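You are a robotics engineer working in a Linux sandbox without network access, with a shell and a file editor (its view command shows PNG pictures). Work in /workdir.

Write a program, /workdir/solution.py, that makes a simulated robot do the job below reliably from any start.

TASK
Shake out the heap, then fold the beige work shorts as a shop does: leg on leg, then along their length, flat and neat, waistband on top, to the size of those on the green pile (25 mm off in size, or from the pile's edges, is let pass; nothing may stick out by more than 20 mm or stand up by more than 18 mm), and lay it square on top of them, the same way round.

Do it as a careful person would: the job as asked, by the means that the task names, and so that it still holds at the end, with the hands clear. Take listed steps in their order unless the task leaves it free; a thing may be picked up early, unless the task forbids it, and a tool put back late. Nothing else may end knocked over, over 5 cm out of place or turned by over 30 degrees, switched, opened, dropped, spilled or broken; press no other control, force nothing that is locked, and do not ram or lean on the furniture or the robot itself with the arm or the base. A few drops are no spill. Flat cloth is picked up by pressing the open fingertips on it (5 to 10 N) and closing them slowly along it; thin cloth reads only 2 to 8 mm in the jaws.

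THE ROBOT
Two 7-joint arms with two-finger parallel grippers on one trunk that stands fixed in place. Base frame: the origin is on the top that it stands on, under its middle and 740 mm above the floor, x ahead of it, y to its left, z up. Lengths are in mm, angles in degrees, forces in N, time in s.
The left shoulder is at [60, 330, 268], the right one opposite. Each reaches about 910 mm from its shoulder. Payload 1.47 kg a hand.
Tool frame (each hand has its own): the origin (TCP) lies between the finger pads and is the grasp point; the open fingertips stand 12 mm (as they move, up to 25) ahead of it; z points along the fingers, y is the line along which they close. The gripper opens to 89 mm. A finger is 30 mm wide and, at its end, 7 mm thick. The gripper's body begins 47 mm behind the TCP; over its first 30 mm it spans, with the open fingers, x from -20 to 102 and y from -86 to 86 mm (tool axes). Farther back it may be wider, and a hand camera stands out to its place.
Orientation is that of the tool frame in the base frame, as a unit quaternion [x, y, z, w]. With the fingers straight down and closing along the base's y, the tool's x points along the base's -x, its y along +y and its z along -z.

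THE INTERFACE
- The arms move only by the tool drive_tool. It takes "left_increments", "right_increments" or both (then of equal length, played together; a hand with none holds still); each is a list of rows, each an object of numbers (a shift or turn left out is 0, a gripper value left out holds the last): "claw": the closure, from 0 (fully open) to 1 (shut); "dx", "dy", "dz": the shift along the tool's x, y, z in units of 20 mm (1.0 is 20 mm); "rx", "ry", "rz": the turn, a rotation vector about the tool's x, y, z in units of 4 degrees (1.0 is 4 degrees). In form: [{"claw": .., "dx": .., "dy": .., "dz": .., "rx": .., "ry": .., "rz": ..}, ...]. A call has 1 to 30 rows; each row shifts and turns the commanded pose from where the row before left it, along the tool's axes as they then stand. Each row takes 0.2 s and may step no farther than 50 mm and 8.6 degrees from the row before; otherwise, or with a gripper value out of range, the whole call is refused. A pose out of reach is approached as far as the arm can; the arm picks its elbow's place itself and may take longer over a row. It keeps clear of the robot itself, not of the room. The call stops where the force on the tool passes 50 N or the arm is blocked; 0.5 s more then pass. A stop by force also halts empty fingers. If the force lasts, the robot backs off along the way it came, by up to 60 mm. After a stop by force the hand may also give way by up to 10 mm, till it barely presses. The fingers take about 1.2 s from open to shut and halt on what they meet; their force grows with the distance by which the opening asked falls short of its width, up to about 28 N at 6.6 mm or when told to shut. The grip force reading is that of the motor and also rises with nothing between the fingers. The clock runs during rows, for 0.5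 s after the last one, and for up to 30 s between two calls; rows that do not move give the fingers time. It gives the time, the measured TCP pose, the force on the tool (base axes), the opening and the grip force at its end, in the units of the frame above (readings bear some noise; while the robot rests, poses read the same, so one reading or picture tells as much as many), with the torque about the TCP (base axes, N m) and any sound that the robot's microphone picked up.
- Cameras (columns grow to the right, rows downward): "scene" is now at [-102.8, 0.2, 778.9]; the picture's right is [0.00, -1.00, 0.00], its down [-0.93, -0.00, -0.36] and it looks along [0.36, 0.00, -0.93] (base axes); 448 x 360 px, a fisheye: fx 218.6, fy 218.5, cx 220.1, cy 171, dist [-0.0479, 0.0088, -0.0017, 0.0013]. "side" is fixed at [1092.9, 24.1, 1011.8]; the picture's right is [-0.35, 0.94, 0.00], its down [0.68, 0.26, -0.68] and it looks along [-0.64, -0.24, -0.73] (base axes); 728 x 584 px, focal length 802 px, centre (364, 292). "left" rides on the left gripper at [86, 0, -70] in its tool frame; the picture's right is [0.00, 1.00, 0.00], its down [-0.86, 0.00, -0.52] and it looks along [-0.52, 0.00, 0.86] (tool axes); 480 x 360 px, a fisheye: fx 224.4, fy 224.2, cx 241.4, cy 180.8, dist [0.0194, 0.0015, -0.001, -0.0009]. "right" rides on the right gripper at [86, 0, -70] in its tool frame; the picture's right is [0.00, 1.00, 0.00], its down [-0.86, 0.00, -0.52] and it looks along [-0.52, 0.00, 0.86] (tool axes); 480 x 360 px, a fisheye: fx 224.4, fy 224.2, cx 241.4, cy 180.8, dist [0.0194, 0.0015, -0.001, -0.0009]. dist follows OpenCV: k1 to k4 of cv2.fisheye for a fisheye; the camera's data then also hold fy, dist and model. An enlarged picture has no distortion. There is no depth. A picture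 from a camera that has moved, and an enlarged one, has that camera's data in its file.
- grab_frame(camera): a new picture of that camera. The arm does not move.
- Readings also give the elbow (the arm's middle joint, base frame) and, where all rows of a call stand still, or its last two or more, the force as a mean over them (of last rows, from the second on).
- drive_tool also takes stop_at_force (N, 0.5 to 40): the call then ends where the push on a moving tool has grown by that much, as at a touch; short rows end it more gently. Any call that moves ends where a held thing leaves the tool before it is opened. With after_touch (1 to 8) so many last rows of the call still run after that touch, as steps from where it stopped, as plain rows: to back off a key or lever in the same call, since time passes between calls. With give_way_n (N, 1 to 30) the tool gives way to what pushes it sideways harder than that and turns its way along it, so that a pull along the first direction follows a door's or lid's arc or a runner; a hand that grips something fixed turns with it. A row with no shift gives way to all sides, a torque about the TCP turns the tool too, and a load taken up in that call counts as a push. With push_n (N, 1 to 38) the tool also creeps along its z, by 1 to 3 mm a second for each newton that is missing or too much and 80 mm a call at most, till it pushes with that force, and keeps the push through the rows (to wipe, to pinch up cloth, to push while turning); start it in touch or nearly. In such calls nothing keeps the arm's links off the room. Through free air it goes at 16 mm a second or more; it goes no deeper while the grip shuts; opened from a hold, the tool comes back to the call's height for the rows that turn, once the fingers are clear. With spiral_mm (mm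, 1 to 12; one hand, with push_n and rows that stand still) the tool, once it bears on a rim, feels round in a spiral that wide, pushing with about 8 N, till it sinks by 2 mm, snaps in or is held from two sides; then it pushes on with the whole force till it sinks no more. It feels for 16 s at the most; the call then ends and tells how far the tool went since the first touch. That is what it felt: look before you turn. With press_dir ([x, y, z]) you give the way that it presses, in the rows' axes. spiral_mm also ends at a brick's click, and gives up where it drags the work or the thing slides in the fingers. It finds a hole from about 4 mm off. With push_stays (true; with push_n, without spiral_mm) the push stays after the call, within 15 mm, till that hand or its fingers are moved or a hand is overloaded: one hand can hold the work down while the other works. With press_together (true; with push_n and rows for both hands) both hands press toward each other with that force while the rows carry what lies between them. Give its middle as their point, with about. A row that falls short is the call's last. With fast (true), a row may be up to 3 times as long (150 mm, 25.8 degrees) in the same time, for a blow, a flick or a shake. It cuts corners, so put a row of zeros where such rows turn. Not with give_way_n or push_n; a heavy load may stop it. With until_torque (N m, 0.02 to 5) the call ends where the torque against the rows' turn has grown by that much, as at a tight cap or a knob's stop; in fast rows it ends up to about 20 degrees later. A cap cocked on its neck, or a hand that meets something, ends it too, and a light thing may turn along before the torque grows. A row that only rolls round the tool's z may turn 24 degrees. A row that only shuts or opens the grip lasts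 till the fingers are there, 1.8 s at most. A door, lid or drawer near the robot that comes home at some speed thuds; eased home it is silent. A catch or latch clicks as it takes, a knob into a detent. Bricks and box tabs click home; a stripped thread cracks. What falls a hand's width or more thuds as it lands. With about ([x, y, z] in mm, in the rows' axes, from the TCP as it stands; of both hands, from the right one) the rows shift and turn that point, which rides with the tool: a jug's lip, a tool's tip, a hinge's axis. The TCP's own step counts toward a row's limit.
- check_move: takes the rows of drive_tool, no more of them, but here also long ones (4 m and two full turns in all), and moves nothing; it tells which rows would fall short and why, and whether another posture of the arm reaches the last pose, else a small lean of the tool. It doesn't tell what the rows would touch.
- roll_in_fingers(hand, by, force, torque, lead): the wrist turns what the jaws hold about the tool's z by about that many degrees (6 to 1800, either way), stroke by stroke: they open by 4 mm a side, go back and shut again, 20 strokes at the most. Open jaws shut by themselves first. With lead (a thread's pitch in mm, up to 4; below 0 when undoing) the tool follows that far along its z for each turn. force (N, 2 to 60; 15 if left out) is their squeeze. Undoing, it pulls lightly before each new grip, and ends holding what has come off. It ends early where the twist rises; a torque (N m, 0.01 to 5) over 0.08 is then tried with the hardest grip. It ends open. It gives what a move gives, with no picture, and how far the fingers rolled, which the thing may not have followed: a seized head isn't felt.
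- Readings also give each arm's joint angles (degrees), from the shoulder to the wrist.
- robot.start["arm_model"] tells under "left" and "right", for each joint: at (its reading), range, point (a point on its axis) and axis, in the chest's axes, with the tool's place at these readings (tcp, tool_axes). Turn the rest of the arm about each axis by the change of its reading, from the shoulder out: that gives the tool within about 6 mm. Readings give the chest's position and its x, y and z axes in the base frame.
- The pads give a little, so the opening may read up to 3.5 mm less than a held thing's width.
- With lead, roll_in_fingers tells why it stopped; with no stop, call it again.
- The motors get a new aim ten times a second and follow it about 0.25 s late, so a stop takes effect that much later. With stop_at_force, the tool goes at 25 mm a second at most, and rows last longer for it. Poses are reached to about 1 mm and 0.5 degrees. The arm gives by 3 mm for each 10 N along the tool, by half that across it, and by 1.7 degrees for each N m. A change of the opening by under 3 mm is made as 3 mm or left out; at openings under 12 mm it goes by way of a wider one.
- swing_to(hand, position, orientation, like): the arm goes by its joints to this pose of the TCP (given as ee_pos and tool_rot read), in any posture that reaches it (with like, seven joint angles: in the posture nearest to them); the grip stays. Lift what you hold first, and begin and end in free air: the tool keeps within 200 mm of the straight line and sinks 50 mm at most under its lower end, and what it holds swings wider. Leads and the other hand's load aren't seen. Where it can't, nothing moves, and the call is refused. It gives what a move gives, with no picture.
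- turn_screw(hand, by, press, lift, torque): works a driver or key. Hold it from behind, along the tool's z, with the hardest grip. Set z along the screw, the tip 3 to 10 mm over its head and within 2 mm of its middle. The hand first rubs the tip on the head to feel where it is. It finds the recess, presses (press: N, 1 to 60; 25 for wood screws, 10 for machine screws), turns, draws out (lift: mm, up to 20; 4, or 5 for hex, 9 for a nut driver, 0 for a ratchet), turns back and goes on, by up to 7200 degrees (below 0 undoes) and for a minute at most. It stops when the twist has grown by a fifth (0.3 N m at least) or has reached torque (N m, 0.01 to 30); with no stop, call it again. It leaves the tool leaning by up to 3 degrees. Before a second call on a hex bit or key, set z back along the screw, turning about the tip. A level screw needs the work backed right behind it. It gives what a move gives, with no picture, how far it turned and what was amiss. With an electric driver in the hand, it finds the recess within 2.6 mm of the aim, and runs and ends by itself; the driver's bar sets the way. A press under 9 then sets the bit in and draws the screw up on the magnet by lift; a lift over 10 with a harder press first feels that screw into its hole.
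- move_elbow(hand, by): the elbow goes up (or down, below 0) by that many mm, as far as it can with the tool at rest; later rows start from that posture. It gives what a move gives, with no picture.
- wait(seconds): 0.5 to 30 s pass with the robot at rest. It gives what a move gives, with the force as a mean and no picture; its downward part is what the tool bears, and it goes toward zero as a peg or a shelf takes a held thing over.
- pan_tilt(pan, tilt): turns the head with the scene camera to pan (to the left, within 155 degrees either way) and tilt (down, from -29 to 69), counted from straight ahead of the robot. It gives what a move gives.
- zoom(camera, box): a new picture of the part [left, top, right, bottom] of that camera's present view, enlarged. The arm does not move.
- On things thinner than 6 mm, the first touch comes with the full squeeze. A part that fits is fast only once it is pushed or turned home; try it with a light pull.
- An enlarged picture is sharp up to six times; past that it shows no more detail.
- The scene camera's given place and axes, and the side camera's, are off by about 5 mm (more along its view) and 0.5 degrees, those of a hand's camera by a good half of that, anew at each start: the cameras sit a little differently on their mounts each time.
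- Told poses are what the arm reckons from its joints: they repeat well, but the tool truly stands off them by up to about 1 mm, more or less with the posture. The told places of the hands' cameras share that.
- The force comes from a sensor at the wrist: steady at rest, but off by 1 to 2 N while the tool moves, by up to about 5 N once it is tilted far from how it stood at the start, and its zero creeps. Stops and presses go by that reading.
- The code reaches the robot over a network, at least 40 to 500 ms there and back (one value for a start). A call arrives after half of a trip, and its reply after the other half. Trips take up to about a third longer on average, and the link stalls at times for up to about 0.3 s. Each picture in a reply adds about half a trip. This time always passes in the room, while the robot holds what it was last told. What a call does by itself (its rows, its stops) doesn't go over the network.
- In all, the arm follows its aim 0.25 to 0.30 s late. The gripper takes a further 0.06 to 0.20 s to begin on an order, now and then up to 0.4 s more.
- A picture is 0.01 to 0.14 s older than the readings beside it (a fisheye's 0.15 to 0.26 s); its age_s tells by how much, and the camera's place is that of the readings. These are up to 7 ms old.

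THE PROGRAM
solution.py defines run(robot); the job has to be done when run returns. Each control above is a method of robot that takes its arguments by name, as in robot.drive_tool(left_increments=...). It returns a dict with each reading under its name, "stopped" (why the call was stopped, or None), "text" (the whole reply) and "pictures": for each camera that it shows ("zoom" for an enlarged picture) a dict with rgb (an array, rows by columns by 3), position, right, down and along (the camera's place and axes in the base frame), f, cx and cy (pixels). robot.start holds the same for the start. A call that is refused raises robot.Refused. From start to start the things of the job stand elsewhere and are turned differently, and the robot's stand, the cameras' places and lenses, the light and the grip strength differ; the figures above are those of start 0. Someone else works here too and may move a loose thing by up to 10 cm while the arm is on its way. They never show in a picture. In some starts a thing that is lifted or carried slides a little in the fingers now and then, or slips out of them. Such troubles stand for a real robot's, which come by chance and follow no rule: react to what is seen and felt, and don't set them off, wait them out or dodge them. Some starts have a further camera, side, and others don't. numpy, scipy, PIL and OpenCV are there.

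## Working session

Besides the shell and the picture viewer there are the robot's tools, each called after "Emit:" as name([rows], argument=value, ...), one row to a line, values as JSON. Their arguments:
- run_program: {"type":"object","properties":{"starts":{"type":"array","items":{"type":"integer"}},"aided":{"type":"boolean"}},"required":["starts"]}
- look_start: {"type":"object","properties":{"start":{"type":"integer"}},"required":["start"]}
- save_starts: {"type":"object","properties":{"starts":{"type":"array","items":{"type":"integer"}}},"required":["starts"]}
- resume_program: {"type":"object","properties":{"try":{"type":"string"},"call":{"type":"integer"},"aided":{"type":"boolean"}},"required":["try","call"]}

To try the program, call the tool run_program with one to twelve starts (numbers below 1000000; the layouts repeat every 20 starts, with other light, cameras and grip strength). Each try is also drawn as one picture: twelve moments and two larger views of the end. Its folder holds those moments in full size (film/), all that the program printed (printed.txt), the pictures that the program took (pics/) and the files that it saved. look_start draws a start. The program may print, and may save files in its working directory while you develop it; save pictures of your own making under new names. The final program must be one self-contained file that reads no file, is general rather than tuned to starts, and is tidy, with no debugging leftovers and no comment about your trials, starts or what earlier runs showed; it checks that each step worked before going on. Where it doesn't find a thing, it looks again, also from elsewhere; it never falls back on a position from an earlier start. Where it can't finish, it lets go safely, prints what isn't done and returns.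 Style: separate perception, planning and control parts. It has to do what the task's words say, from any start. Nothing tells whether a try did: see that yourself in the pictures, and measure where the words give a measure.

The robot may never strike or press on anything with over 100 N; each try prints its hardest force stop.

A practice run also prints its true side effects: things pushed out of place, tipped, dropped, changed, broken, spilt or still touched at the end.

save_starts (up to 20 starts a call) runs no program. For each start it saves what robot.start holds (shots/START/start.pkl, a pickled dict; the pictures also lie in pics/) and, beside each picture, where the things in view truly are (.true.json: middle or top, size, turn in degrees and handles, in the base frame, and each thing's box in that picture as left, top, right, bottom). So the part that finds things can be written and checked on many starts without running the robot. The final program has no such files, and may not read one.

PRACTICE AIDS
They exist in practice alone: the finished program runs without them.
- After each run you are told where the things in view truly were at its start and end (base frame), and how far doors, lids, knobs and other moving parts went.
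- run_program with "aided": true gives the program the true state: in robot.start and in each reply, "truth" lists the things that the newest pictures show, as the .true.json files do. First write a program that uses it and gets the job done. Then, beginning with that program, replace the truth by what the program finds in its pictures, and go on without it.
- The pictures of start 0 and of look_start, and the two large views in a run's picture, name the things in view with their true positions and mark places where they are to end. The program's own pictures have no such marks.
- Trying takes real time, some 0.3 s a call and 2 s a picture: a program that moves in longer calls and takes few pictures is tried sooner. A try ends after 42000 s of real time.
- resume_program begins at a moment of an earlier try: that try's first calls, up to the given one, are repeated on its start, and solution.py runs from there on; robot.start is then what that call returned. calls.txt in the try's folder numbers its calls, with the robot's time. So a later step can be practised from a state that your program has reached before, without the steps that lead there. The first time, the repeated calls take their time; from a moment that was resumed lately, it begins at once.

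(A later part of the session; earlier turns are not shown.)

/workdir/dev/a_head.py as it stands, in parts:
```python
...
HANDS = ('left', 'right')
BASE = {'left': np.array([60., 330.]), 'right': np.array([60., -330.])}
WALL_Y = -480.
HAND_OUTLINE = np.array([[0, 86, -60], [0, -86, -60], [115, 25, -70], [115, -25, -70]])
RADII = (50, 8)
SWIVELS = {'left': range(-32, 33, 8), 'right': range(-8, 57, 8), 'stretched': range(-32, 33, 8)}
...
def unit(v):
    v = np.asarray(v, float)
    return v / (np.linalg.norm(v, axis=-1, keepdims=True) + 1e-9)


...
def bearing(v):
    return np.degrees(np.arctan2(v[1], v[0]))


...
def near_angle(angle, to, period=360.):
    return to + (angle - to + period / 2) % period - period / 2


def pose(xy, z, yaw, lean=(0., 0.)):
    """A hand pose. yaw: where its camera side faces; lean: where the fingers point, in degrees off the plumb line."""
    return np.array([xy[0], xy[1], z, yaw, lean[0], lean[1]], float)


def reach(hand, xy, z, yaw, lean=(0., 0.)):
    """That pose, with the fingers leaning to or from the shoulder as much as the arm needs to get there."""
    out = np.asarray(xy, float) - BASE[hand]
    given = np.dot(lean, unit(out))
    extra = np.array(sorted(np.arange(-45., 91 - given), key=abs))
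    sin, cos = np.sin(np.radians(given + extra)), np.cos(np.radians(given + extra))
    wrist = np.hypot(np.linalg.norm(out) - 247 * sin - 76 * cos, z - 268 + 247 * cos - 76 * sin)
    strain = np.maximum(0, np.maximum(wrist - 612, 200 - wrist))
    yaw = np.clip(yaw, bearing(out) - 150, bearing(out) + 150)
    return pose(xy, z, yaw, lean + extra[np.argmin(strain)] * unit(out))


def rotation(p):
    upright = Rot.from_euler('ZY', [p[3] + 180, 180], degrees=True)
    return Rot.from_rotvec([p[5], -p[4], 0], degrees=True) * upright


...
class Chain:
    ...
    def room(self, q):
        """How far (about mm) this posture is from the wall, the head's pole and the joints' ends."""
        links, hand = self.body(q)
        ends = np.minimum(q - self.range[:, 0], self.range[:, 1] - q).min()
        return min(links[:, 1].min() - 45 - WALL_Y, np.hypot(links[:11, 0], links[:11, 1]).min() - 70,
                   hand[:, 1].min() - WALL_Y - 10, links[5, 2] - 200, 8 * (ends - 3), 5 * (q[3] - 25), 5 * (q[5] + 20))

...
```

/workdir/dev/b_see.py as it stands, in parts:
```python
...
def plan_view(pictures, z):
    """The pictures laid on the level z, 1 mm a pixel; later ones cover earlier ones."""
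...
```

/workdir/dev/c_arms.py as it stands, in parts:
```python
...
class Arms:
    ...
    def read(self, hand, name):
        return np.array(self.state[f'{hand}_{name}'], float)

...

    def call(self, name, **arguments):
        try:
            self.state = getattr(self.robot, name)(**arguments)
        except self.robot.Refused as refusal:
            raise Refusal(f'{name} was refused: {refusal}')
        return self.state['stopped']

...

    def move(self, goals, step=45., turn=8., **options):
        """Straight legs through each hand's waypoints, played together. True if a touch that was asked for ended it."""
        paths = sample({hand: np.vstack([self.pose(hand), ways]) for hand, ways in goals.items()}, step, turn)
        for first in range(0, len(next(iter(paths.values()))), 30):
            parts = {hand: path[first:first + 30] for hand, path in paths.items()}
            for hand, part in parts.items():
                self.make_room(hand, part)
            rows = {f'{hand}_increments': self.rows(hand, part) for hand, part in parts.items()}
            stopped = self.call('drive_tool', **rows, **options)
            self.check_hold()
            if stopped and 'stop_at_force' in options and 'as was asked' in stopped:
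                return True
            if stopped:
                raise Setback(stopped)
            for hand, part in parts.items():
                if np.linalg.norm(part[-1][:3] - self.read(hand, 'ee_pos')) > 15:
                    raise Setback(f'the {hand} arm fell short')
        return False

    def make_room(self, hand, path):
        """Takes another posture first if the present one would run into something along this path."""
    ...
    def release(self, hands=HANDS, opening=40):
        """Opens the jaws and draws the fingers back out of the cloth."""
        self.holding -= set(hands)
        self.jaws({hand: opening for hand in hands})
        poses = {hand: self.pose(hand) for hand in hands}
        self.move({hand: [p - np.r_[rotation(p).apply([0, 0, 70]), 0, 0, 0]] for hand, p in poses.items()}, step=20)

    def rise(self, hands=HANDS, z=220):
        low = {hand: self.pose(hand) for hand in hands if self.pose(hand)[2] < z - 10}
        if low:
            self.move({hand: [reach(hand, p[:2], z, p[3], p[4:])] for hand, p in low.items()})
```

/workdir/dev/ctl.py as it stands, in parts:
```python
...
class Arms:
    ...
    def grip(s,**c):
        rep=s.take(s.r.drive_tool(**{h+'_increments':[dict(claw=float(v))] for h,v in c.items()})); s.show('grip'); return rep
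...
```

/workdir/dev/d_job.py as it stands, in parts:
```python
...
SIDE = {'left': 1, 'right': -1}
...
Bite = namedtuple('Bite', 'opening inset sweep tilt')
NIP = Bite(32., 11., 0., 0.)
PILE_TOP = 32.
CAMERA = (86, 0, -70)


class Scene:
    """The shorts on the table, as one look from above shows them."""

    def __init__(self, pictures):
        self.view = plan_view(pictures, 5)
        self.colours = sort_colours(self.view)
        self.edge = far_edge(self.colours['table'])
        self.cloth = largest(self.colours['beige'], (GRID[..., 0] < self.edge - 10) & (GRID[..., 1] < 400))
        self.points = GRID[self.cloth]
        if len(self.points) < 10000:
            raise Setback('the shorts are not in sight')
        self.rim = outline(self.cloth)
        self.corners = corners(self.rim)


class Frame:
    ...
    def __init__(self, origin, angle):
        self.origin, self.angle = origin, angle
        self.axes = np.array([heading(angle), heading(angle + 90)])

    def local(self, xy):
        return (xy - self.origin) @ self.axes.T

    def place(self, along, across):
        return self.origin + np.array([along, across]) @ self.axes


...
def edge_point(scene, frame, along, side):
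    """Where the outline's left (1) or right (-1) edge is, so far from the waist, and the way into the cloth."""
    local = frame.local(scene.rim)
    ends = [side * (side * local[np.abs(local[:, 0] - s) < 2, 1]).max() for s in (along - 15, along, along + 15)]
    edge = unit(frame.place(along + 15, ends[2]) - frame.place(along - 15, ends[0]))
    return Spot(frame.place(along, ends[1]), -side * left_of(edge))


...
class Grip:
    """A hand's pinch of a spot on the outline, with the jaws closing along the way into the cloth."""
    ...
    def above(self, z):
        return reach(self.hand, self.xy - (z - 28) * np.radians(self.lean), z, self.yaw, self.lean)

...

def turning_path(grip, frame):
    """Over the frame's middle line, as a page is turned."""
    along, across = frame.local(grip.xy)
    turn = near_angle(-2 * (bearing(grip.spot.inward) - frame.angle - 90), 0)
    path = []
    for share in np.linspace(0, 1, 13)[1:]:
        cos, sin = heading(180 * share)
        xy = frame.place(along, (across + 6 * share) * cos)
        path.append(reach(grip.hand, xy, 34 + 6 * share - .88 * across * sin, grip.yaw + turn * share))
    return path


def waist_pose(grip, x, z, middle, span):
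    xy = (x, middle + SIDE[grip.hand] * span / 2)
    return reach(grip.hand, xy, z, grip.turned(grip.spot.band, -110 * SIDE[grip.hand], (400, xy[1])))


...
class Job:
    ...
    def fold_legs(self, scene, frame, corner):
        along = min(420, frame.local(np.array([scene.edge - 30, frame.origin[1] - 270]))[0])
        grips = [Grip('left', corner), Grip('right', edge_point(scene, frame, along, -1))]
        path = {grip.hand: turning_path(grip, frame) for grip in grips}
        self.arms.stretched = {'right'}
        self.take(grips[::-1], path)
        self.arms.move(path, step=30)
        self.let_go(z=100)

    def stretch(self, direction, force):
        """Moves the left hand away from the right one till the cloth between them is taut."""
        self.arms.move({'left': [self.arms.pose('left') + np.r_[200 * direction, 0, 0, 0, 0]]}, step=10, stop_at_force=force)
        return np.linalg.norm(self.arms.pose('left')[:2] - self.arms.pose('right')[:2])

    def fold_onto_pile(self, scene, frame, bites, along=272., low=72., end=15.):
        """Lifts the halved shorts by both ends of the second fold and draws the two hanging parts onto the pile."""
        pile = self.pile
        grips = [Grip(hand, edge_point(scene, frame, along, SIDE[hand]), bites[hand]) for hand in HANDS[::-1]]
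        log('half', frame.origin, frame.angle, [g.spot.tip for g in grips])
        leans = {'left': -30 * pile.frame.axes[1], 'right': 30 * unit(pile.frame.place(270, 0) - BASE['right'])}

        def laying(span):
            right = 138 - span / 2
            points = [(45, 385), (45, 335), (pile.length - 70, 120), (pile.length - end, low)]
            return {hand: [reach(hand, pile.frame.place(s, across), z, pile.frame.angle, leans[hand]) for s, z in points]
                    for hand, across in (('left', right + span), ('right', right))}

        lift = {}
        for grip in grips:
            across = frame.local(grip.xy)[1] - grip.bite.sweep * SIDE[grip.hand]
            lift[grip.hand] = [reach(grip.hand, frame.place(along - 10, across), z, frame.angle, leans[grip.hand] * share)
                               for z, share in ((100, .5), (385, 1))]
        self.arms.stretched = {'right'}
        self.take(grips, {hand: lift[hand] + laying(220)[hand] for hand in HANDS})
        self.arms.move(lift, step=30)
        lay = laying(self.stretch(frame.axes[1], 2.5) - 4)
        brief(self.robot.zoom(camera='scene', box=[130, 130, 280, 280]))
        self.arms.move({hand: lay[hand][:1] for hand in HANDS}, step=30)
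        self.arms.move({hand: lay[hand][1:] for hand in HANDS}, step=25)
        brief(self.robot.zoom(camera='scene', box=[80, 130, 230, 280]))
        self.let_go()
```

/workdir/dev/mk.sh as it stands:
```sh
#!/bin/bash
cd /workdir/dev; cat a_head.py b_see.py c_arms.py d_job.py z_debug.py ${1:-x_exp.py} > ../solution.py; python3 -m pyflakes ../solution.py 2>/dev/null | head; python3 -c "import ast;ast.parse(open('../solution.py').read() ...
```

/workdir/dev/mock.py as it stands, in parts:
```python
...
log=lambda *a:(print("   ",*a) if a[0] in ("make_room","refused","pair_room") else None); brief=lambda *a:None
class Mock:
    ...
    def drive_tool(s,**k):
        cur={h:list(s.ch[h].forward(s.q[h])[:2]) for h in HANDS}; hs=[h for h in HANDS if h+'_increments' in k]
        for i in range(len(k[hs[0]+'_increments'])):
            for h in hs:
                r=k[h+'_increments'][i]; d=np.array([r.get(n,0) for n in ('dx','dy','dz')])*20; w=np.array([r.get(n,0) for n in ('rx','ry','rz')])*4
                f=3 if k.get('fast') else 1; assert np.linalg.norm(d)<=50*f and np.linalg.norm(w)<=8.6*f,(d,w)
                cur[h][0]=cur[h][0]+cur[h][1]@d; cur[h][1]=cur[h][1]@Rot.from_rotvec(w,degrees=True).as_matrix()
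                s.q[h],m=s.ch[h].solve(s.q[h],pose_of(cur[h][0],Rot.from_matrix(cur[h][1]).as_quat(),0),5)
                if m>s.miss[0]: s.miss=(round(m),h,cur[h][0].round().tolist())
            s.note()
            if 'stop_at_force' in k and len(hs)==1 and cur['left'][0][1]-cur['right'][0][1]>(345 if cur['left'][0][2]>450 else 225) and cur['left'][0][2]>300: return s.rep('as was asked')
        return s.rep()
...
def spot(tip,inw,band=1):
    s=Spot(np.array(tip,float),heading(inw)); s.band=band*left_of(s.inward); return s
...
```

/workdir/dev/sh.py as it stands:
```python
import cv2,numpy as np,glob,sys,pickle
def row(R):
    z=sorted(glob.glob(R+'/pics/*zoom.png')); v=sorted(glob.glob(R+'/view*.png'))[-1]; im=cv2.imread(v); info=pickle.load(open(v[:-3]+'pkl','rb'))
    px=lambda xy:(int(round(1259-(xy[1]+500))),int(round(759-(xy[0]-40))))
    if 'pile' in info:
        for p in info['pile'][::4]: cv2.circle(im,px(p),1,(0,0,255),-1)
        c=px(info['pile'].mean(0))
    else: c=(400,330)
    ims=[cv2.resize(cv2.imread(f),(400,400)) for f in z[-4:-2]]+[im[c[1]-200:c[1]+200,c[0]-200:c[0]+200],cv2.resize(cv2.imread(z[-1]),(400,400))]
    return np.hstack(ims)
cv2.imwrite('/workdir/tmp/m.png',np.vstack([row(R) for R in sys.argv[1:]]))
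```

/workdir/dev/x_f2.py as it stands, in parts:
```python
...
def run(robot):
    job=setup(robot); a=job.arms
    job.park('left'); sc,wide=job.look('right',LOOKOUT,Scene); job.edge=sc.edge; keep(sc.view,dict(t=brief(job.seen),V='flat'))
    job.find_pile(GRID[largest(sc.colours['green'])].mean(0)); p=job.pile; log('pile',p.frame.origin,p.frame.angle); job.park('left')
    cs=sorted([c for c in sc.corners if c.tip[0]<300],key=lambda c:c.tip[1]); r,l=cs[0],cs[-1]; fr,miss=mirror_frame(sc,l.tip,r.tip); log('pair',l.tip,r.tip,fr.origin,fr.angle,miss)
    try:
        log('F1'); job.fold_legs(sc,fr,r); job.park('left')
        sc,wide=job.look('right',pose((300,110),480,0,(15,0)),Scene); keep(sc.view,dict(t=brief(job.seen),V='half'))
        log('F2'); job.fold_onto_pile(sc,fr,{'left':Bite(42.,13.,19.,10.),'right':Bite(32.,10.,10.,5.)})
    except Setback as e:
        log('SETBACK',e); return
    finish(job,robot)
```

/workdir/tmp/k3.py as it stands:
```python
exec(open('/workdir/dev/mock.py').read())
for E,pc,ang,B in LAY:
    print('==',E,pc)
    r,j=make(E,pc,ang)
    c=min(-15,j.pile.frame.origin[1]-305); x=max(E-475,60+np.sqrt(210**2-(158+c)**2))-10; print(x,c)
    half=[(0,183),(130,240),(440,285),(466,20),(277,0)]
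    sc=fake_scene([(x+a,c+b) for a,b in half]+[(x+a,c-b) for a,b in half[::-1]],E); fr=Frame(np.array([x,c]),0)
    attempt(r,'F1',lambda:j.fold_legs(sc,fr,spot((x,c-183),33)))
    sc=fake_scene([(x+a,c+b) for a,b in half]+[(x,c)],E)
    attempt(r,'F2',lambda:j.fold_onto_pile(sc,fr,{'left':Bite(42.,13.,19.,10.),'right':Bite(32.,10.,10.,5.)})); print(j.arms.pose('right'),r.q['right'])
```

```bash
cd /workdir; R=$(ls -d runs/0* | tail -1); cut -c1-140 $R/log.txt | grep -v swing | sed -n '/^F1/,$p' | grep -v -E "w(69|70|79|80|39|29)\.[0-9] g0 m[0-9]+ R.* w(69|70|79|80|39|29)\."; python3 dev/sh.py $R; python3 - <<E
import cv2,numpy as np
a=cv2.imread('tmp/m.png'); b=cv2.resize(cv2.imread('$R/view02.png')[100:640,420:820],(296,400)); cv2.imwrite('tmp/m.png',np.hstack([b,a]))
E
```

```text
F1
pair_room [70.  70.  34.2] {'left': array([ 31.1,  20.6,  47.9, 106.4, -17.4,  60.7,  30.4]), 'right': array([ 22.8,  21.1, -21.5,  99.2,   
confirm right [ 619.8 -300.2] [ 0.5 -1.5]
confirm left [ 199.6 -187.9] [-3.7 -3. ]
t=193.7 r=36 drive L[209, -181, 180, -55, 0, 0] F[0.5 0.4 0. ] w32.0 g0 m84 R[620, -289, 180, -2, 0, 0] F[ 0.  -0.3  0. ] w32.0 g0 m77  | [3
t=195.7 r=43 drive L[204, -185, 40, -55, 0, 0] F[ 0.2 -0.1  0. ] w32.0 g0 m101 R[620, -291, 39, -2, 0, 0] F[-0.1 -0.6  0. ] w32.0 g0 m89  | 
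t=204.4 r=251 drive L[206, -186, 28, -55, 0, 0] F[1.6 0.7 8. ] w3.1 g26 m103 R[622, -292, 26, -2, 0, 0] F[-0.7 -1.4  7.2] w2.7 g10 m89  | [4
t=205.6 r=279 drive L[205, -185, 31, -55, 0, 0] F[1.  0.4 0.2] w2.7 g26 m102 R[619, -290, 29, -2, 0, 0] F[ 0.  -0.3  0. ] w2.3 g9 m89  | [41
t=207.4 r=320 drive L[204, -185, 32, -55, 0, 0] F[1.2 0.5 0. ] w2.7 g26 m102 R[620, -290, 29, -2, 0, 0] F[ 0.1 -0.2  0.1] w5.1 g0 m89  | [41
t=208.9 r=355 drive L[204, -185, 32, -55, 0, 0] F[1.2 0.2 0.2] w2.7 g26 m102 R[620, -290, 29, -2, 0, 0] F[ 0.1 -0.2  0.1] w2.3 g26 m89  | [4
t=216.0 r=482 drive L[209, 133, 112, 37, -1, 1] F[ 1.9  0.3 -0.2] w2.7 g26 m88 R[617, 228, 160, 1, 20, 20] F[-1.2 -1.1 -0.5] w2.3 g26 m105  
t=218.2 r=518 drive L[208, 154, 41, 56, -7, 8] F[2.9 0.9 0.6] w2.7 g26 m87 R[619, 262, 40, 2, 25, 27] F[-2.3 -1.4  0.2] w2.3 g26 m105  | [14
t=220.0 r=539 drive L[208, 154, 40, 56, -7, 8] F[0.5 0.2 0.1] w40.2 g0 m84 R[619, 262, 40, 2, 25, 27] F[ 0.9 -0.5  0.5] w40.6 g0 m105  | [14
t=221.9 r=558 drive L[216, 144, 110, 56, -7, 8] F[0.5 0.1 0. ] w40.2 g0 m134 R[590, 231, 96, 2, 25, 27] F[ 0.7 -0.5  0. ] w40.6 g0 m105  | [
t=227.3 r=563 drive L[330, 470, 400, 0, 0, 0] F[ 0.4  0.1 -0.2] w40.2 g0 m148 R[591, 231, 220, 2, 25, 27] F[ 0.8 -0.7  0.5] w40.6 g0 m105  |
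t=232.6 r=568 drive L[330, 470, 400, 0, 0, 0] F[ 0.6  0.4 -0.3] w40.2 g0 m148 R[300, 110, 480, 0, 15, 0] F[ 0.3 -0.6  0. ] w80.3 g0 m68  | [
   own [[669, 292, 12], [674, 268, 8], [200, 167, 4], [205, 168, 21]] neck [229.0, -4.0, 18.0] open 0.49 top 38.0
F2
half [199.1 -11.2] 0.14029661529728799 [array([471.1,   7.7]), array([470.4, 279.9])]
pair_room [70.  49.  30.5] {'left': array([ 39.1, -12. , -37.3, 136.6,   3.2,  50.8,  11.4]), 'right': array([ 37.5,  12.4,   0. , 110.3,   
confirm right [471.1   7.7] [-0.6  0.6]
confirm left [470.4 279.9] [ 2.  -8.4]
t=248.8 r=588 drive L[468, 294, 180, 11, 2, -10] F[0.5 0.3 0.2] w42.1 g0 m231 R[472, 5, 180, 9, -1, 5] F[ 0.3 -0.1  0.1] w32.4 g0 m105  | [3
t=250.5 r=594 drive L[475, 261, 40, 11, 2, -10] F[0.6 0.4 0.5] w42.1 g0 m193 R[469, 17, 40, 9, -1, 5] F[ 0.1 -0.1 -0.2] w32.4 g0 m105  | [38
t=254.9 r=657 drive L[480, 237, 29, 11, 2, -10] F[-0.3  0.1  7.8] w5.1 g17 m188 R[469, 28, 28, 9, 0, 5] F[-0.3 -1.4  7. ] w10.1 g22 m105  | 
t=256.6 r=686 drive L[479, 238, 33, 11, 2, -10] F[ 0.6  0.1 -0.1] w3.9 g26 m188 R[468, 28, 33, 9, 0, 5] F[ 0.6 -0.6  0.4] w9.4 g21 m105  | [
t=260.3 r=748 drive L[460, 247, 385, 0, 1, -30] F[ 0.5  0.2 -0.4] w3.9 g27 m246 R[462, 29, 384, 0, 19, 23] F[ 0.9 -0.4 -2. ] w4.3 g26 m53  |
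t=262.5 r=784 drive L[461, 268, 384, 0, 1, -30] F[ 1.  -1.5 -0.2] w3.9 g26 m247 R[462, 31, 383, 0, 19, 23] F[ 0.6  1.3 -1.9] w4.7 g26 m53 st
   own [[488, 288, 216], [537, 44, 40], [468, 64, 62], [406, 191, 130]] neck [375.0, 27.0, 155.0] open 0.18 top 385.0
make_room left -30.220294879895505 99.87978742490999
t=268.2 r=862 drive L[376, 570, 386, 1, 1, -30] F[ 0.8  0.1 -0.5] w3.9 g26 m327 R[381, 335, 385, 2, 21, 26] F[ 0.8 -0.3 -2.3] w4.3 g26 m105 
t=273.5 r=968 drive L[589, 575, 74, 2, 1, -30] F[ 0.5  0.4 -0.1] w3.9 g26 m183 R[595, 343, 74, 2, 38, 47] F[ 0.4 -0.8  0.9] w4.3 g26 m48  | 
   own [[529, 614, 37], [457, 330, 34], [400, 365, 36], [340, 476, 44]] neck [373.0, 319.0, 83.0] open 0.37 top 86.0
t=276.7 r=1018 drive L[589, 574, 73, 2, 1, -30] F[0.3 0.6 0.1] w40.2 g0 m184 R[595, 343, 73, 2, 38, 47] F[ 1.6 -0.7  0.6] w39.8 g0 m48  | [1
make_room right -12.284264744402602 66.90680091156793
t=281.9 r=1085 drive L[588, 609, 134, 2, 1, -30] F[0.3 0.5 0. ] w40.2 g0 m194 R[556, 296, 107, 2, 38, 47] F[ 1.7 -0.6  0.1] w39.8 g0 m105  |
make_room right -143.73345788386902 -10.67884312720027
SETBACK the right arm has no room for its move
```

View /workdir/tmp/m.png

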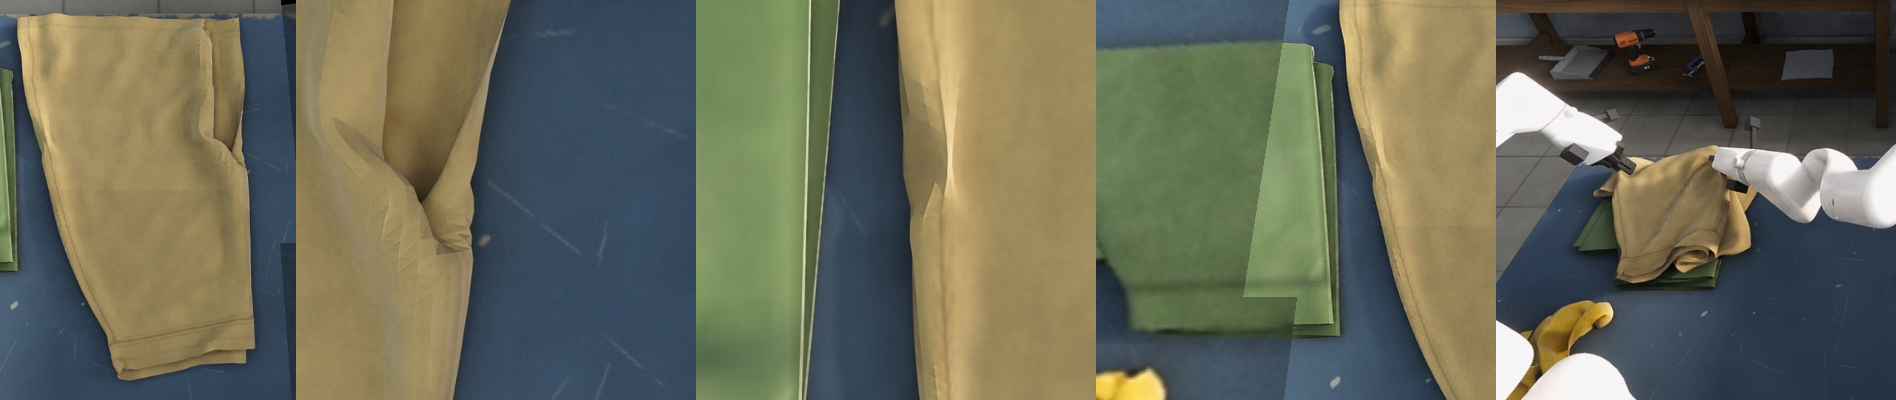

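```bash
cd /workdir; grep -h -B1 "^VIEW" runs/017_*/log.txt | grep -E "open 0\.(9|79)" | cut -c1-150; python3 - <<'E'
s=open('dev/a_head.py').read()
i=s.index("def reach("); j=s.index("def rotation(")
s=s[:i]+'''def overhang(lean):
    """From the TCP to the shut fingertips, as seen from above."""
    return FINGERTIP * np.sin(np.radians(np.linalg.norm(lean))) * unit(lean)


def reach(hand, xy, z, yaw, lean=(0., 0.)):
    """The pose with the fingertips over xy, leaning to or from the shoulder as much more as the arm needs to get there."""
    out = np.asarray(xy, float) - BASE[hand]
    given = np.dot(lean, unit(out))
    extra = np.array(sorted(np.arange(-45., 91 - given), key=abs))
    sin, cos = np.sin(np.radians(given + extra)), np.cos(np.radians(given + extra))
    wrist = np.hypot(np.linalg.norm(out) - (247 + FINGERTIP) * sin - 76 * cos, z - 268 + 247 * cos - 76 * sin)
    strain = np.maximum(0, np.maximum(wrist - 612, 200 - wrist))
    lean = lean + extra[np.argmin(strain)] * unit(out)
    return pose(xy - overhang(lean), z, np.clip(yaw, bearing(out) - 150, bearing(out) + 150), lean)


'''+s[j:]
s=s.replace("WALL_Y = -480.\n","WALL_Y = -480.\nFINGERTIP = 25.\n").replace("5 * (q[5] + 20))","5 * (q[5] + 30))")
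open('dev/a_head.py','w').write(s)

s=open('dev/c_arms.py').read()
s=s.replace("    def call(self, name",'''    def tip(self, hand):
        now = self.pose(hand)
        return now[:2] + overhang(now[4:])

    def call(self, name''')
s=s.replace("reach(hand, p[:2], z, p[3], p[4:])","reach(hand, p[:2], z, p[3])")
s=s.replace("def move(self, goals, step=45., turn=8., **options):","def move(self, goals, step=45., turn=8., planned=False, **options):")
s=s.replace('''            for hand, part in parts.items():
                self.make_room(hand, part)''','''            for hand in [] if planned else parts:
                self.make_room(hand, parts[hand])''')
s=s.replace("for hand, p in poses.items()}, step=20)","for hand, p in poses.items()}, step=20, planned=True)")
open('dev/c_arms.py','w').write(s)

s=open('dev/d_job.py').read()
s=s.replace("(across + 6 * share) * cos","(across + short * share) * cos").replace("def turning_path(grip, frame):","def turning_path(grip, frame, short):").replace("turning_path(grip, frame) for","turning_path(grip, frame, SHORT[grip.hand]) for")
s=s.replace("PILE_TOP = 32.\nCAMERA = (86, 0, -70)\n","PILE_TOP = 32.\nSHORT = {'left': 10., 'right': 22.}\n")
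s=s.replace("return np.linalg.norm(self.arms.pose('left')[:2] - self.arms.pose('right')[:2])","return np.linalg.norm(self.arms.tip('left') - self.arms.tip('right'))")
s=s.replace("def fold_onto_pile(self, scene, frame, bites, along=272., low=72., end=15.):","def fold_onto_pile(self, flat, scene, frame, along=272., low=72., end=15., depth=34.):")
s=s.replace('''        grips = [Grip(hand, edge_point(scene, frame, along, SIDE[hand]), bites[hand]) for hand in HANDS[::-1]]
''','''        edges = {hand: edge_point(scene, frame, along, SIDE[hand]) for hand in HANDS}
        lower_leg = edge_point(flat, frame, along, 1)
        opening = np.clip((lower_leg.tip - edges['left'].tip) @ lower_leg.inward, 0, 25) + depth + 7
        log('edges', lower_leg.tip, edges['left'].tip, opening)
        grips = [Grip('right', edges['right'], Bite(32., 10., 10., 5.)),
                 Grip('left', edges['left'], Bite(opening, opening / 2 - 7, opening / 2 - 2, 10.))]
''')
s=s.replace("self.arms.move(lift, step=30)","self.arms.move(lift, step=30, planned=True)").replace("for hand in HANDS}, step=30)\n        self.arms.move({hand: lay[hand][1:] for hand in HANDS}, step=25)","for hand in HANDS}, step=30, planned=True)\n        self.arms.move({hand: lay[hand][1:] for hand in HANDS}, step=25, planned=True)")
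s=s.replace("self.arms.move(path, step=30)","self.arms.move(path, step=30, planned=True)")
s=s.replace('''        self.view = plan_view(pictures, 5)''','''        self.view = plan_view(pictures, level)''').replace('''    def __init__(self, pictures):
        self.view = plan_view(pictures, level)''','''    def __init__(self, pictures, level=10):
        self.view = plan_view(pictures, level)''')
open('dev/d_job.py','w').write(s)
s=open('dev/x_f2.py').read()
s=s.replace("job.fold_legs(sc,fr,r);","job.fold_legs(sc,fr,r); flat=sc;").replace("pose((300,110),480,0,(15,0)),Scene)","pose((300,150),480,0,(15,0)),lambda p:Scene(p,18))").replace("job.fold_onto_pile(sc,fr,{'left':Bite(42.,13.,19.,10.),'right':Bite(32.,10.,10.,5.)})","job.fold_onto_pile(flat,sc,fr)")
open('dev/x_f2.py','w').write(s)
s=open('dev/sh.py').read()
s=s.replace("    return np.hstack(ims)","    ims=[cv2.resize(cv2.imread(sorted(glob.glob(R+'/view*.png'))[-2])[100:640,420:820],(296,400))]+ims\n    return np.hstack(ims)")
open('dev/sh.py','w').write(s)
E
sed -i "s/j.fold_onto_pile(sc,fr,{.*}))/j.fold_onto_pile(sc,sc,fr))/" tmp/k3.py; python3 tmp/k3.py | grep -v pair_room; dev/mk.sh x_f2.py
cat > dev/lg.sh <<'E'
#!/bin/bash
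R=${1:-$(ls -d /workdir/runs/0* | tail -1)}; cut -c1-135 $R/log.txt | grep -v -E "swing|pair_room" | sed -n '/^F[12]/,$p' | grep -v -E "g0 m-?[0-9]+ R.* g0 m"
E
chmod +x dev/lg.sh
```

```text
   own [[597, 230, -85], [604, -299, -72], [203, -183, 14], [213, 160, 9]] neck [222.0, -9.0, 5.0] open 0.79 top 26.0
   own [[672, -292, 17], [675, 258, 15], [200, 166, 11], [200, -182, 2]] neck [236.0, -18.0, 2.0] open 0.93 top 28.0
   own [[671, -293, 16], [671, 255, 15], [203, 177, 11], [197, -187, 7]] neck [219.0, -13.0, 2.0] open 0.93 top 27.0
   own [[715, -350, -7], [711, 205, 0], [240, 109, 19], [242, -245, 7]] neck [265.0, -69.0, 2.0] open 0.92 top 19.0
== 576 (366, 461)
203.78881623837282 -15
F1 L 78 R 80 gap 70 miss 0
F2 L 137 R 36 gap 53 miss 0
[457. 286. 220.  -0.   9.  14.] [ 43.  45.  25.  62. -21.  60.  66.]
== 677 (486, 466)
204.92457601494414 -16.23125962826009
F1 L 79 R 46 gap 70 miss 0
F2 L 130 R 27 gap 53 miss 0
[562. 281. 220.   8.  20.  24.] [ 35.  50.  27.  61. -29.  43.  56.]
== 670 (474, 388)
238.09873201225594 -64.62512642374543
F1 L 84 R 34 gap 56 miss 0
F2 L 136 R 32 gap 53 miss 0
[546. 209. 220.  -5.  11.  12.] [ 34.  44.  23.  63. -19.  60.  62.]
== 580 (372, 500)
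203.78881623837282 -15
F1 L 78 R 80 gap 70 miss 0
F2 L 137 R 37 gap 53 miss 0
[466. 322. 220.   5.  14.  22.] [ 44.  46.  23.  63. -22.  48.  63.]
```

Emit:
resume_program(try="017_start10", call=93, aided=true)

```text
start 10: the program ran to its end; ended at 304 s after 67 calls; force stops 0; side effects: none; picture: runs/026_start10/film.png
truly, at the start (base frame, mm): beige work shorts middle [449.0, -259.0, 30.0], its own corners (two of the hem, then the upper outer ends) [[498.0, -248.0, 1.0], [453.0, -146.0, 1.0], [337.0, -169.0, 4.0], [366.0, -310.0, 3.0]], the middle of its top edge [398.0, -192.0, 1.0], 19% lying open
truly, at the end (base frame, mm): beige work shorts middle [530.0, 466.0, 43.0], its own corners (two of the hem, then the upper outer ends) [[565.0, 614.0, 37.0], [525.0, 587.0, 33.0], [376.0, 519.0, 34.0], [350.0, 515.0, 51.0]], the middle of its top edge [378.0, 344.0, 46.0], 31% lying open; folded green shorts middle [480.0, 476.0, 8.0], turned 90.0 degrees; folded green shorts middle [472.0, 475.0, 24.0], turned 93.0 degrees
```

```bash
cd /workdir; dev/lg.sh; python3 dev/sh.py $(ls -d runs/0* | tail -1)
```

```text
F1
confirm right [ 622.2 -299. ] [ 0. -2.]
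confirm left [ 201.8 -187.4] [-4.9 -4.2]
t=210.5 r=158 drive L[208, -185, 28, -54, 0, 0] F[2.7 1.4 6.8] w4.3 g26 m104 R[625, -290, 26, -2, 1, 0] F[ 0.3 -1.4  7. ] w2.7 g6 m90  
t=211.7 r=171 drive L[206, -184, 32, -54, 0, 0] F[ 1.9  0.6 -0.1] w3.9 g26 m103 R[623, -289, 28, -2, 0, 0] F[-0.4 -0.2  0. ] w2.7 g5 m9
t=213.4 r=188 drive L[205, -184, 32, -54, 0, 0] F[1.9 0.8 0.2] w3.9 g26 m103 R[623, -289, 29, -2, 0, 0] F[-0.2 -0.2 -0.1] w5.5 g0 m90  
t=215.0 r=204 drive L[205, -184, 32, -54, 0, 0] F[1.7 0.5 0. ] w3.9 g26 m103 R[623, -289, 29, -2, 0, 0] F[-0.2 -0.2  0. ] w2.3 g26 m90 
t=222.0 r=267 drive L[211, 127, 112, 37, 0, 0] F[ 1.   0.3 -0.4] w3.5 g26 m88 R[614, 207, 162, 2, 17, 16] F[-0.7 -0.9 -0.6] w2.3 g26 m1
t=224.4 r=293 drive L[212, 144, 40, 55, -5, 6] F[0.7 0.8 0.8] w3.5 g26 m86 R[612, 237, 41, 2, 20, 20] F[ 0.  -0.7  0.2] w2.3 g26 m105  
   own [[658, 296, 7], [670, 268, 6], [198, 164, 6], [204, 153, 28]] neck [224.0, -7.0, 16.0] open 0.5 top 43.0
F2
edges [472.4 250. ] [472.3 277. ] 66.0
half [201.3 -12. ] 0.1853852492124446 [array([473.2,   9.1]), array([472.3, 277. ])]
confirm right [473.2   9.1] [0.2 0.7]
confirm left [472.3 277. ] [ 0.2 -5. ]
t=260.6 r=414 drive L[485, 219, 29, 11, 2, -10] F[1.4 1.1 6.5] w6.6 g16 m179 R[471, 28, 30, 17, -1, 5] F[ 1.3 -2.2  7.3] w11.3 g25 m105
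t=261.7 r=430 drive L[482, 219, 34, 11, 2, -10] F[1.6 0.3 1.6] w5.9 g14 m179 R[469, 26, 34, 17, -1, 5] F[ 0.2 -0.3  0.5] w10.1 g22 m105
t=265.5 r=481 drive L[463, 232, 384, 0, 0, -30] F[ 1.  -2.  -1.1] w5.5 g26 m248 R[455, 21, 384, 0, 19, 22] F[ 0.7  1.5 -1.4] w6.6 g14 m
t=267.1 r=502 drive L[463, 237, 384, 0, 1, -30] F[ 0.6 -1.8 -1.1] w5.5 g26 m248 R[455, 23, 384, 0, 19, 23] F[ 0.4  1.9 -1.3] w6.6 g14 m
   own [[494, 278, 245], [510, 258, 220], [461, 198, 106], [417, 190, 124]] neck [436.0, 34.0, 118.0] open 0.14 top 394.0
t=271.5 r=575 drive L[379, 560, 385, 1, 0, -30] F[ 0.8 -1.2 -1.5] w5.5 g25 m301 R[373, 347, 384, 1, 22, 28] F[ 0.7  0.7 -1.3] w6.6 g13 
t=276.0 r=644 drive L[589, 563, 72, 1, 0, -30] F[0.5 0.1 0.6] w5.1 g27 m203 R[581, 345, 72, 1, 39, 48] F[ 1.3 -0.8  0. ] w6.2 g13 m80  
   own [[565, 614, 37], [526, 587, 33], [376, 519, 34], [350, 515, 52]] neck [378.0, 344.0, 46.0] open 0.31 top 87.0
t=280.2 r=700 drive L[589, 598, 133, 1, 0, -30] F[ 0.4  0.4 -0.1] w40.6 g0 m208 R[542, 298, 107, 1, 39, 48] F[ 1.  -0.5  0.1] w39.8 g0 
make_room right -885.9349736315314 14.174707360560888
   own [[565, 614, 37], [525, 587, 33], [376, 519, 34], [350, 515, 51]] neck [378.0, 344.0, 46.0] open 0.31 top 84.0
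{'name': 'beige work shorts', 'centre': [530.0, 466.0, 43.0], 'corners': [[660.0, 384.0, 43.0], [631.0, 631.0, 8.0], [339.0, 523.0, 47.
```

View /workdir/tmp/m.png

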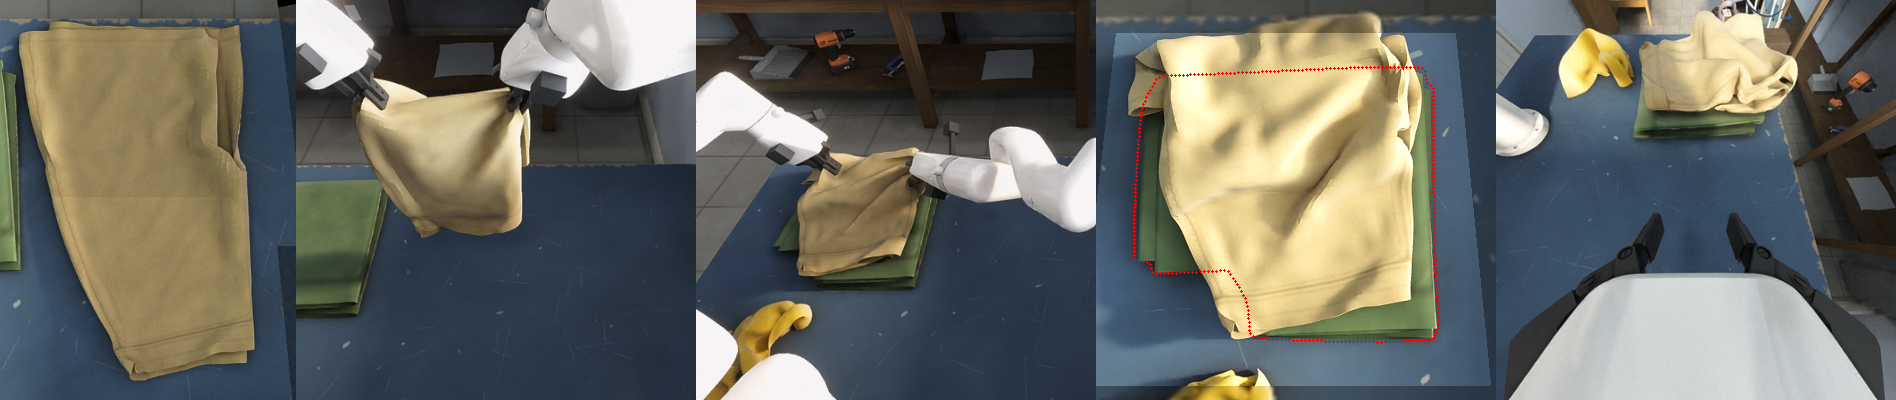

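```bash
cd /workdir; python3 - <<'E'
s=open('dev/d_job.py').read()
i=s.index("def turning_path("); j=s.index("def waist_pose(")
s=s[:i]+'''def turning_path(grip, frame, gap):
    """Over the frame's middle line, as a page is turned; the cloth below the hand begins `gap` off that line."""
    along, across = frame.local(grip.xy)
    turn = near_angle(-2 * (bearing(grip.spot.inward) - frame.angle - 90), 0)
    width = -across - gap
    stations = [(-1, 0), (-.55, .58), (0, .9), (0, .88), (.55, .52), (.85, .2), (1, 0)]
    path = []
    for i, (out, up) in enumerate(stations[1:], 1):
        side = -gap if i < 3 else gap - SHORT
        path.append(reach(grip.hand, frame.place(along, side + out * width), 40 + up * (width - 15), grip.yaw + turn * i / 6))
    return path


'''+s[j:]
s=s.replace("SHORT = {'left': 10., 'right': 22.}","SHORT = 12.").replace("turning_path(grip, frame, SHORT[grip.hand])","turning_path(grip, frame, {'left': 0, 'right': 25}[grip.hand])")
s=s.replace("along=272., low=72., end=15., depth=34.","along=215., low=72., depth=34.")
s=s.replace("points = [(45, 385), (45, 335), (pile.length - 70, 120), (pile.length - end, low)]","points = [(20, 350), (20, 280), (40, 235), (along - 35, 100), (along, low)]")
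s=s.replace("right = 138 - span / 2","right = 120 - span / 2").replace("((100, .5), (385, 1))","((100, .5), (350, 1))").replace("frame.place(along - 10, across)","frame.place(along + 10, across)").replace("laying(220)","laying(200)")
open('dev/d_job.py','w').write(s)
s=open('dev/c_arms.py').read()
s=s.replace("self.move({hand: [reach(hand, p[:2], z, p[3])] for hand, p in low.items()})","self.move({hand: [reach(hand, p[:2], z, p[3])] for hand, p in low.items()}, planned=True)")
open('dev/c_arms.py','w').write(s)
E
sed -i "s/else 225/else 200/" dev/mock.py; python3 tmp/k3.py | grep -v pair_room; dev/mk.sh x_f2.py; grep -A3 "make_room right -885" runs/026_start10/log.txt | cut -c1-260; grep -B1 "make_room right -885" runs/026_start10/log.txt | cut -c1-260
```

```text
== 576 (366, 461)
203.78881623837282 -15
F1 L 78 R 80 gap 70 miss 0
F2 L 133 R (20, [422.0, -5.0, 350.0], [39, -20, 0, 128, 12, 43, 33]) gap 44 miss 0
[416. 275. 220.  -0.   6.   9.] [ 42.  43.  29.  64. -22.  67.  69.]
== 677 (486, 466)
204.92457601494414 -16.23125962826009
F1 L 79 R 46 gap 70 miss 0
F2 L 135 R 27 gap 45 miss 0
[536. 277. 220.   8.  16.  20.] [ 78.  55. -50.  59.  48.  56.  24.]
== 670 (474, 388)
238.09873201225594 -64.62512642374543
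F1 L 84 R 34 gap 56 miss 0
F2 L 139 R (16, [454.0, -54.0, 350.0], [33, -21, 0, 129, 9, 43, 28]) gap 44 miss 0
[505. 201. 220.  -5.   6.   7.] [ 33.  43.  28.  63. -21.  69.  65.]
== 580 (372, 500)
203.78881623837282 -15
F1 L 78 R 80 gap 70 miss 0
F2 L 133 R (20, [422.0, -5.0, 350.0], [39, -20, 0, 128, 12, 44, 32]) gap 44 miss 0
[433. 317. 220.   5.  10.  18.] [ 45.  45.  26.  63. -22.  54.  65.]
make_room right -885.9349736315314 14.174707360560888
t=282.9 r=704 swing L[589, 598, 133, 1, 0, -30] F[0.3 0.2 0.1] w40.6 g0 m208 R[542, 298, 106, 1, 39, 48] F[ 1.5 -0.9  0.4] w39.8 g0 m19  | [113, -55, -128, 71, -14, 82, -21] [57, 57, -7, 88, -2, -26, 58] gap 246
t=285.0 r=706 drive L[588, 599, 220, 1, 0, 0] F[ 0.3  0.5 -0.1] w40.6 g0 m294 R[535, 289, 221, 1, 17, 22] F[ 0.4 -0.6 -0.2] w39.8 g0 m105  | [115, -34, -129, 85, -26, 74, -10] [50, 46, 4, 61, -3, 45, 53] gap 170
t=288.2 r=709 swing L[330, 469, 400, 0, 0, 0] F[ 0.4  0.4 -0.2] w40.6 g0 m265 R[535, 289, 221, 1, 17, 22] F[ 0.5 -0.5 -0.1] w39.8 g0 m105  | [17, -38, -28, 117, -17, 98, -7] [50, 46, 4, 61, -3, 44, 53] gap 186
t=280.2 r=700 drive L[589, 598, 133, 1, 0, -30] F[ 0.4  0.4 -0.1] w40.6 g0 m208 R[542, 298, 107, 1, 39, 48] F[ 1.  -0.5  0.1] w39.8 g0 m-16  | [113, -55, -128, 71, -14, 82, -21] [78, 69, -53, 80, -38, -33, 128] gap 246
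make_room right -885.9349736315314 14.174707360560888
```

Emit:
resume_program(try="017_start10", call=93, aided=true)

```text
start 10: the program ran to its end; ended at 262 s after 47 calls; force stops 0; side effects: work shorts is still touched; pressed on fixed window with the arm or base; picture: runs/027_start10/film.png
truly, at the start (base frame, mm): beige work shorts middle [449.0, -259.0, 30.0], its own corners (two of the hem, then the upper outer ends) [[498.0, -248.0, 1.0], [453.0, -146.0, 1.0], [337.0, -169.0, 4.0], [366.0, -310.0, 3.0]], the middle of its top edge [398.0, -192.0, 1.0], 19% lying open
truly, at the end (base frame, mm): beige work shorts middle [426.0, 121.0, 163.0], its own corners (two of the hem, then the upper outer ends) [[463.0, 275.0, 66.0], [417.0, 266.0, 49.0], [414.0, 199.0, 75.0], [357.0, 160.0, 93.0]], the middle of its top edge [411.0, 15.0, 80.0], 13% lying open; folded green shorts middle [472.0, 475.0, 24.0], turned 93.0 degrees; folded green shorts middle [480.0, 476.0, 8.0], turned 90.0 degrees
```

```bash
cd /workdir; dev/lg.sh; python3 dev/sh.py $(ls -d runs/0* | tail -1)
```

```text
F1
confirm right [ 619.4 -299. ] [ 0. -2.]
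confirm left [ 199.7 -184.8] [-2.1 -7.8]
t=205.4 r=133 drive L[210, -188, 28, -61, 0, 0] F[3.1 0.4 6.6] w3.9 g26 m109 R[622, -292, 26, -2, 0, 0] F[-1.  -1.7  7.3] w2.7 g9 m49  
t=206.5 r=147 drive L[208, -187, 31, -61, 0, 0] F[1.3 0.6 0.2] w3.5 g26 m108 R[620, -290, 29, -2, 0, 0] F[-0.1 -0.2  0. ] w2.3 g8 m49  
t=208.3 r=163 drive L[207, -187, 32, -61, 0, 0] F[1.8 0.5 0.1] w3.5 g26 m107 R[620, -290, 30, -2, 0, 0] F[-0.2 -0.2  0.1] w5.1 g0 m49  
t=209.8 r=180 drive L[207, -187, 32, -61, 0, 0] F[1.6 0.4 0.3] w3.5 g26 m107 R[620, -290, 30, -2, 0, 0] F[-0.3 -0.3  0.1] w2.3 g25 m49 
t=216.8 r=260 drive L[212, 142, 39, 61, -5, 6] F[0.9 0.  0.7] w3.1 g26 m90 R[612, 243, 39, 2, 21, 22] F[-0.7 -1.4  0.9] w2.3 g26 m105  
   own [[667, 256, 24], [671, 267, 8], [200, 168, 9], [204, 139, 20]] neck [226.0, -12.0, 7.0] open 0.48 top 33.0
F2
edges [415.8 238.7] [415.8 240.1] 42.335534354345576
half [200.2 -10.6] -0.15567465202005337 [array([415.2, -11.7]), array([415.8, 240.1])]
t=245.1 r=316 drive L[412, 256, 180, 14, 2, -10] F[ 0.1  0.3 -0.1] w70.6 g0 m196 R[415, -17, 180, -6, 1, 5] F[-0.1 -0.1 -0.1] w70.6 g0 
confirm right [415.2 -11.7] [ 0.3 -3.3]
confirm left [415.8 240.1] [ 0.8 -2.6]
t=250.4 r=323 drive L[412, 256, 180, 14, 2, -10] F[ 0.4  0.3 -0.1] w42.5 g0 m196 R[415, -17, 180, -6, 1, 5] F[ 0.2 -0.1 -0.2] w32.4 g0 
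t=256.9 r=382 drive L[424, 209, 30, 14, 2, -10] F[-0.1  2.6  7.4] w5.5 g17 m199 R[419, 2, 28, -6, 0, 5] F[ 0.6 -2.   7.6] w10.1 g22 m84
t=258.7 r=410 drive L[424, 209, 35, 14, 2, -10] F[ 0.9 -0.3  2.1] w3.9 g25 m197 R[417, 2, 33, -6, 0, 5] F[ 0.8 -0.5  0.1] w9.4 g21 m86 
t=261.8 r=443 drive L[426, 219, 294, 0, 1, -27] F[1.3 0.2 1.3] w3.9 g26 m203 R[418, -1, 290, 0, 17, 20] F[ 1.1 -0.1 -1. ] w8.6 g19 m105
SETBACK stopped in row 12 (right hand): the arm was blocked; the commanded pose is now the measured one
```

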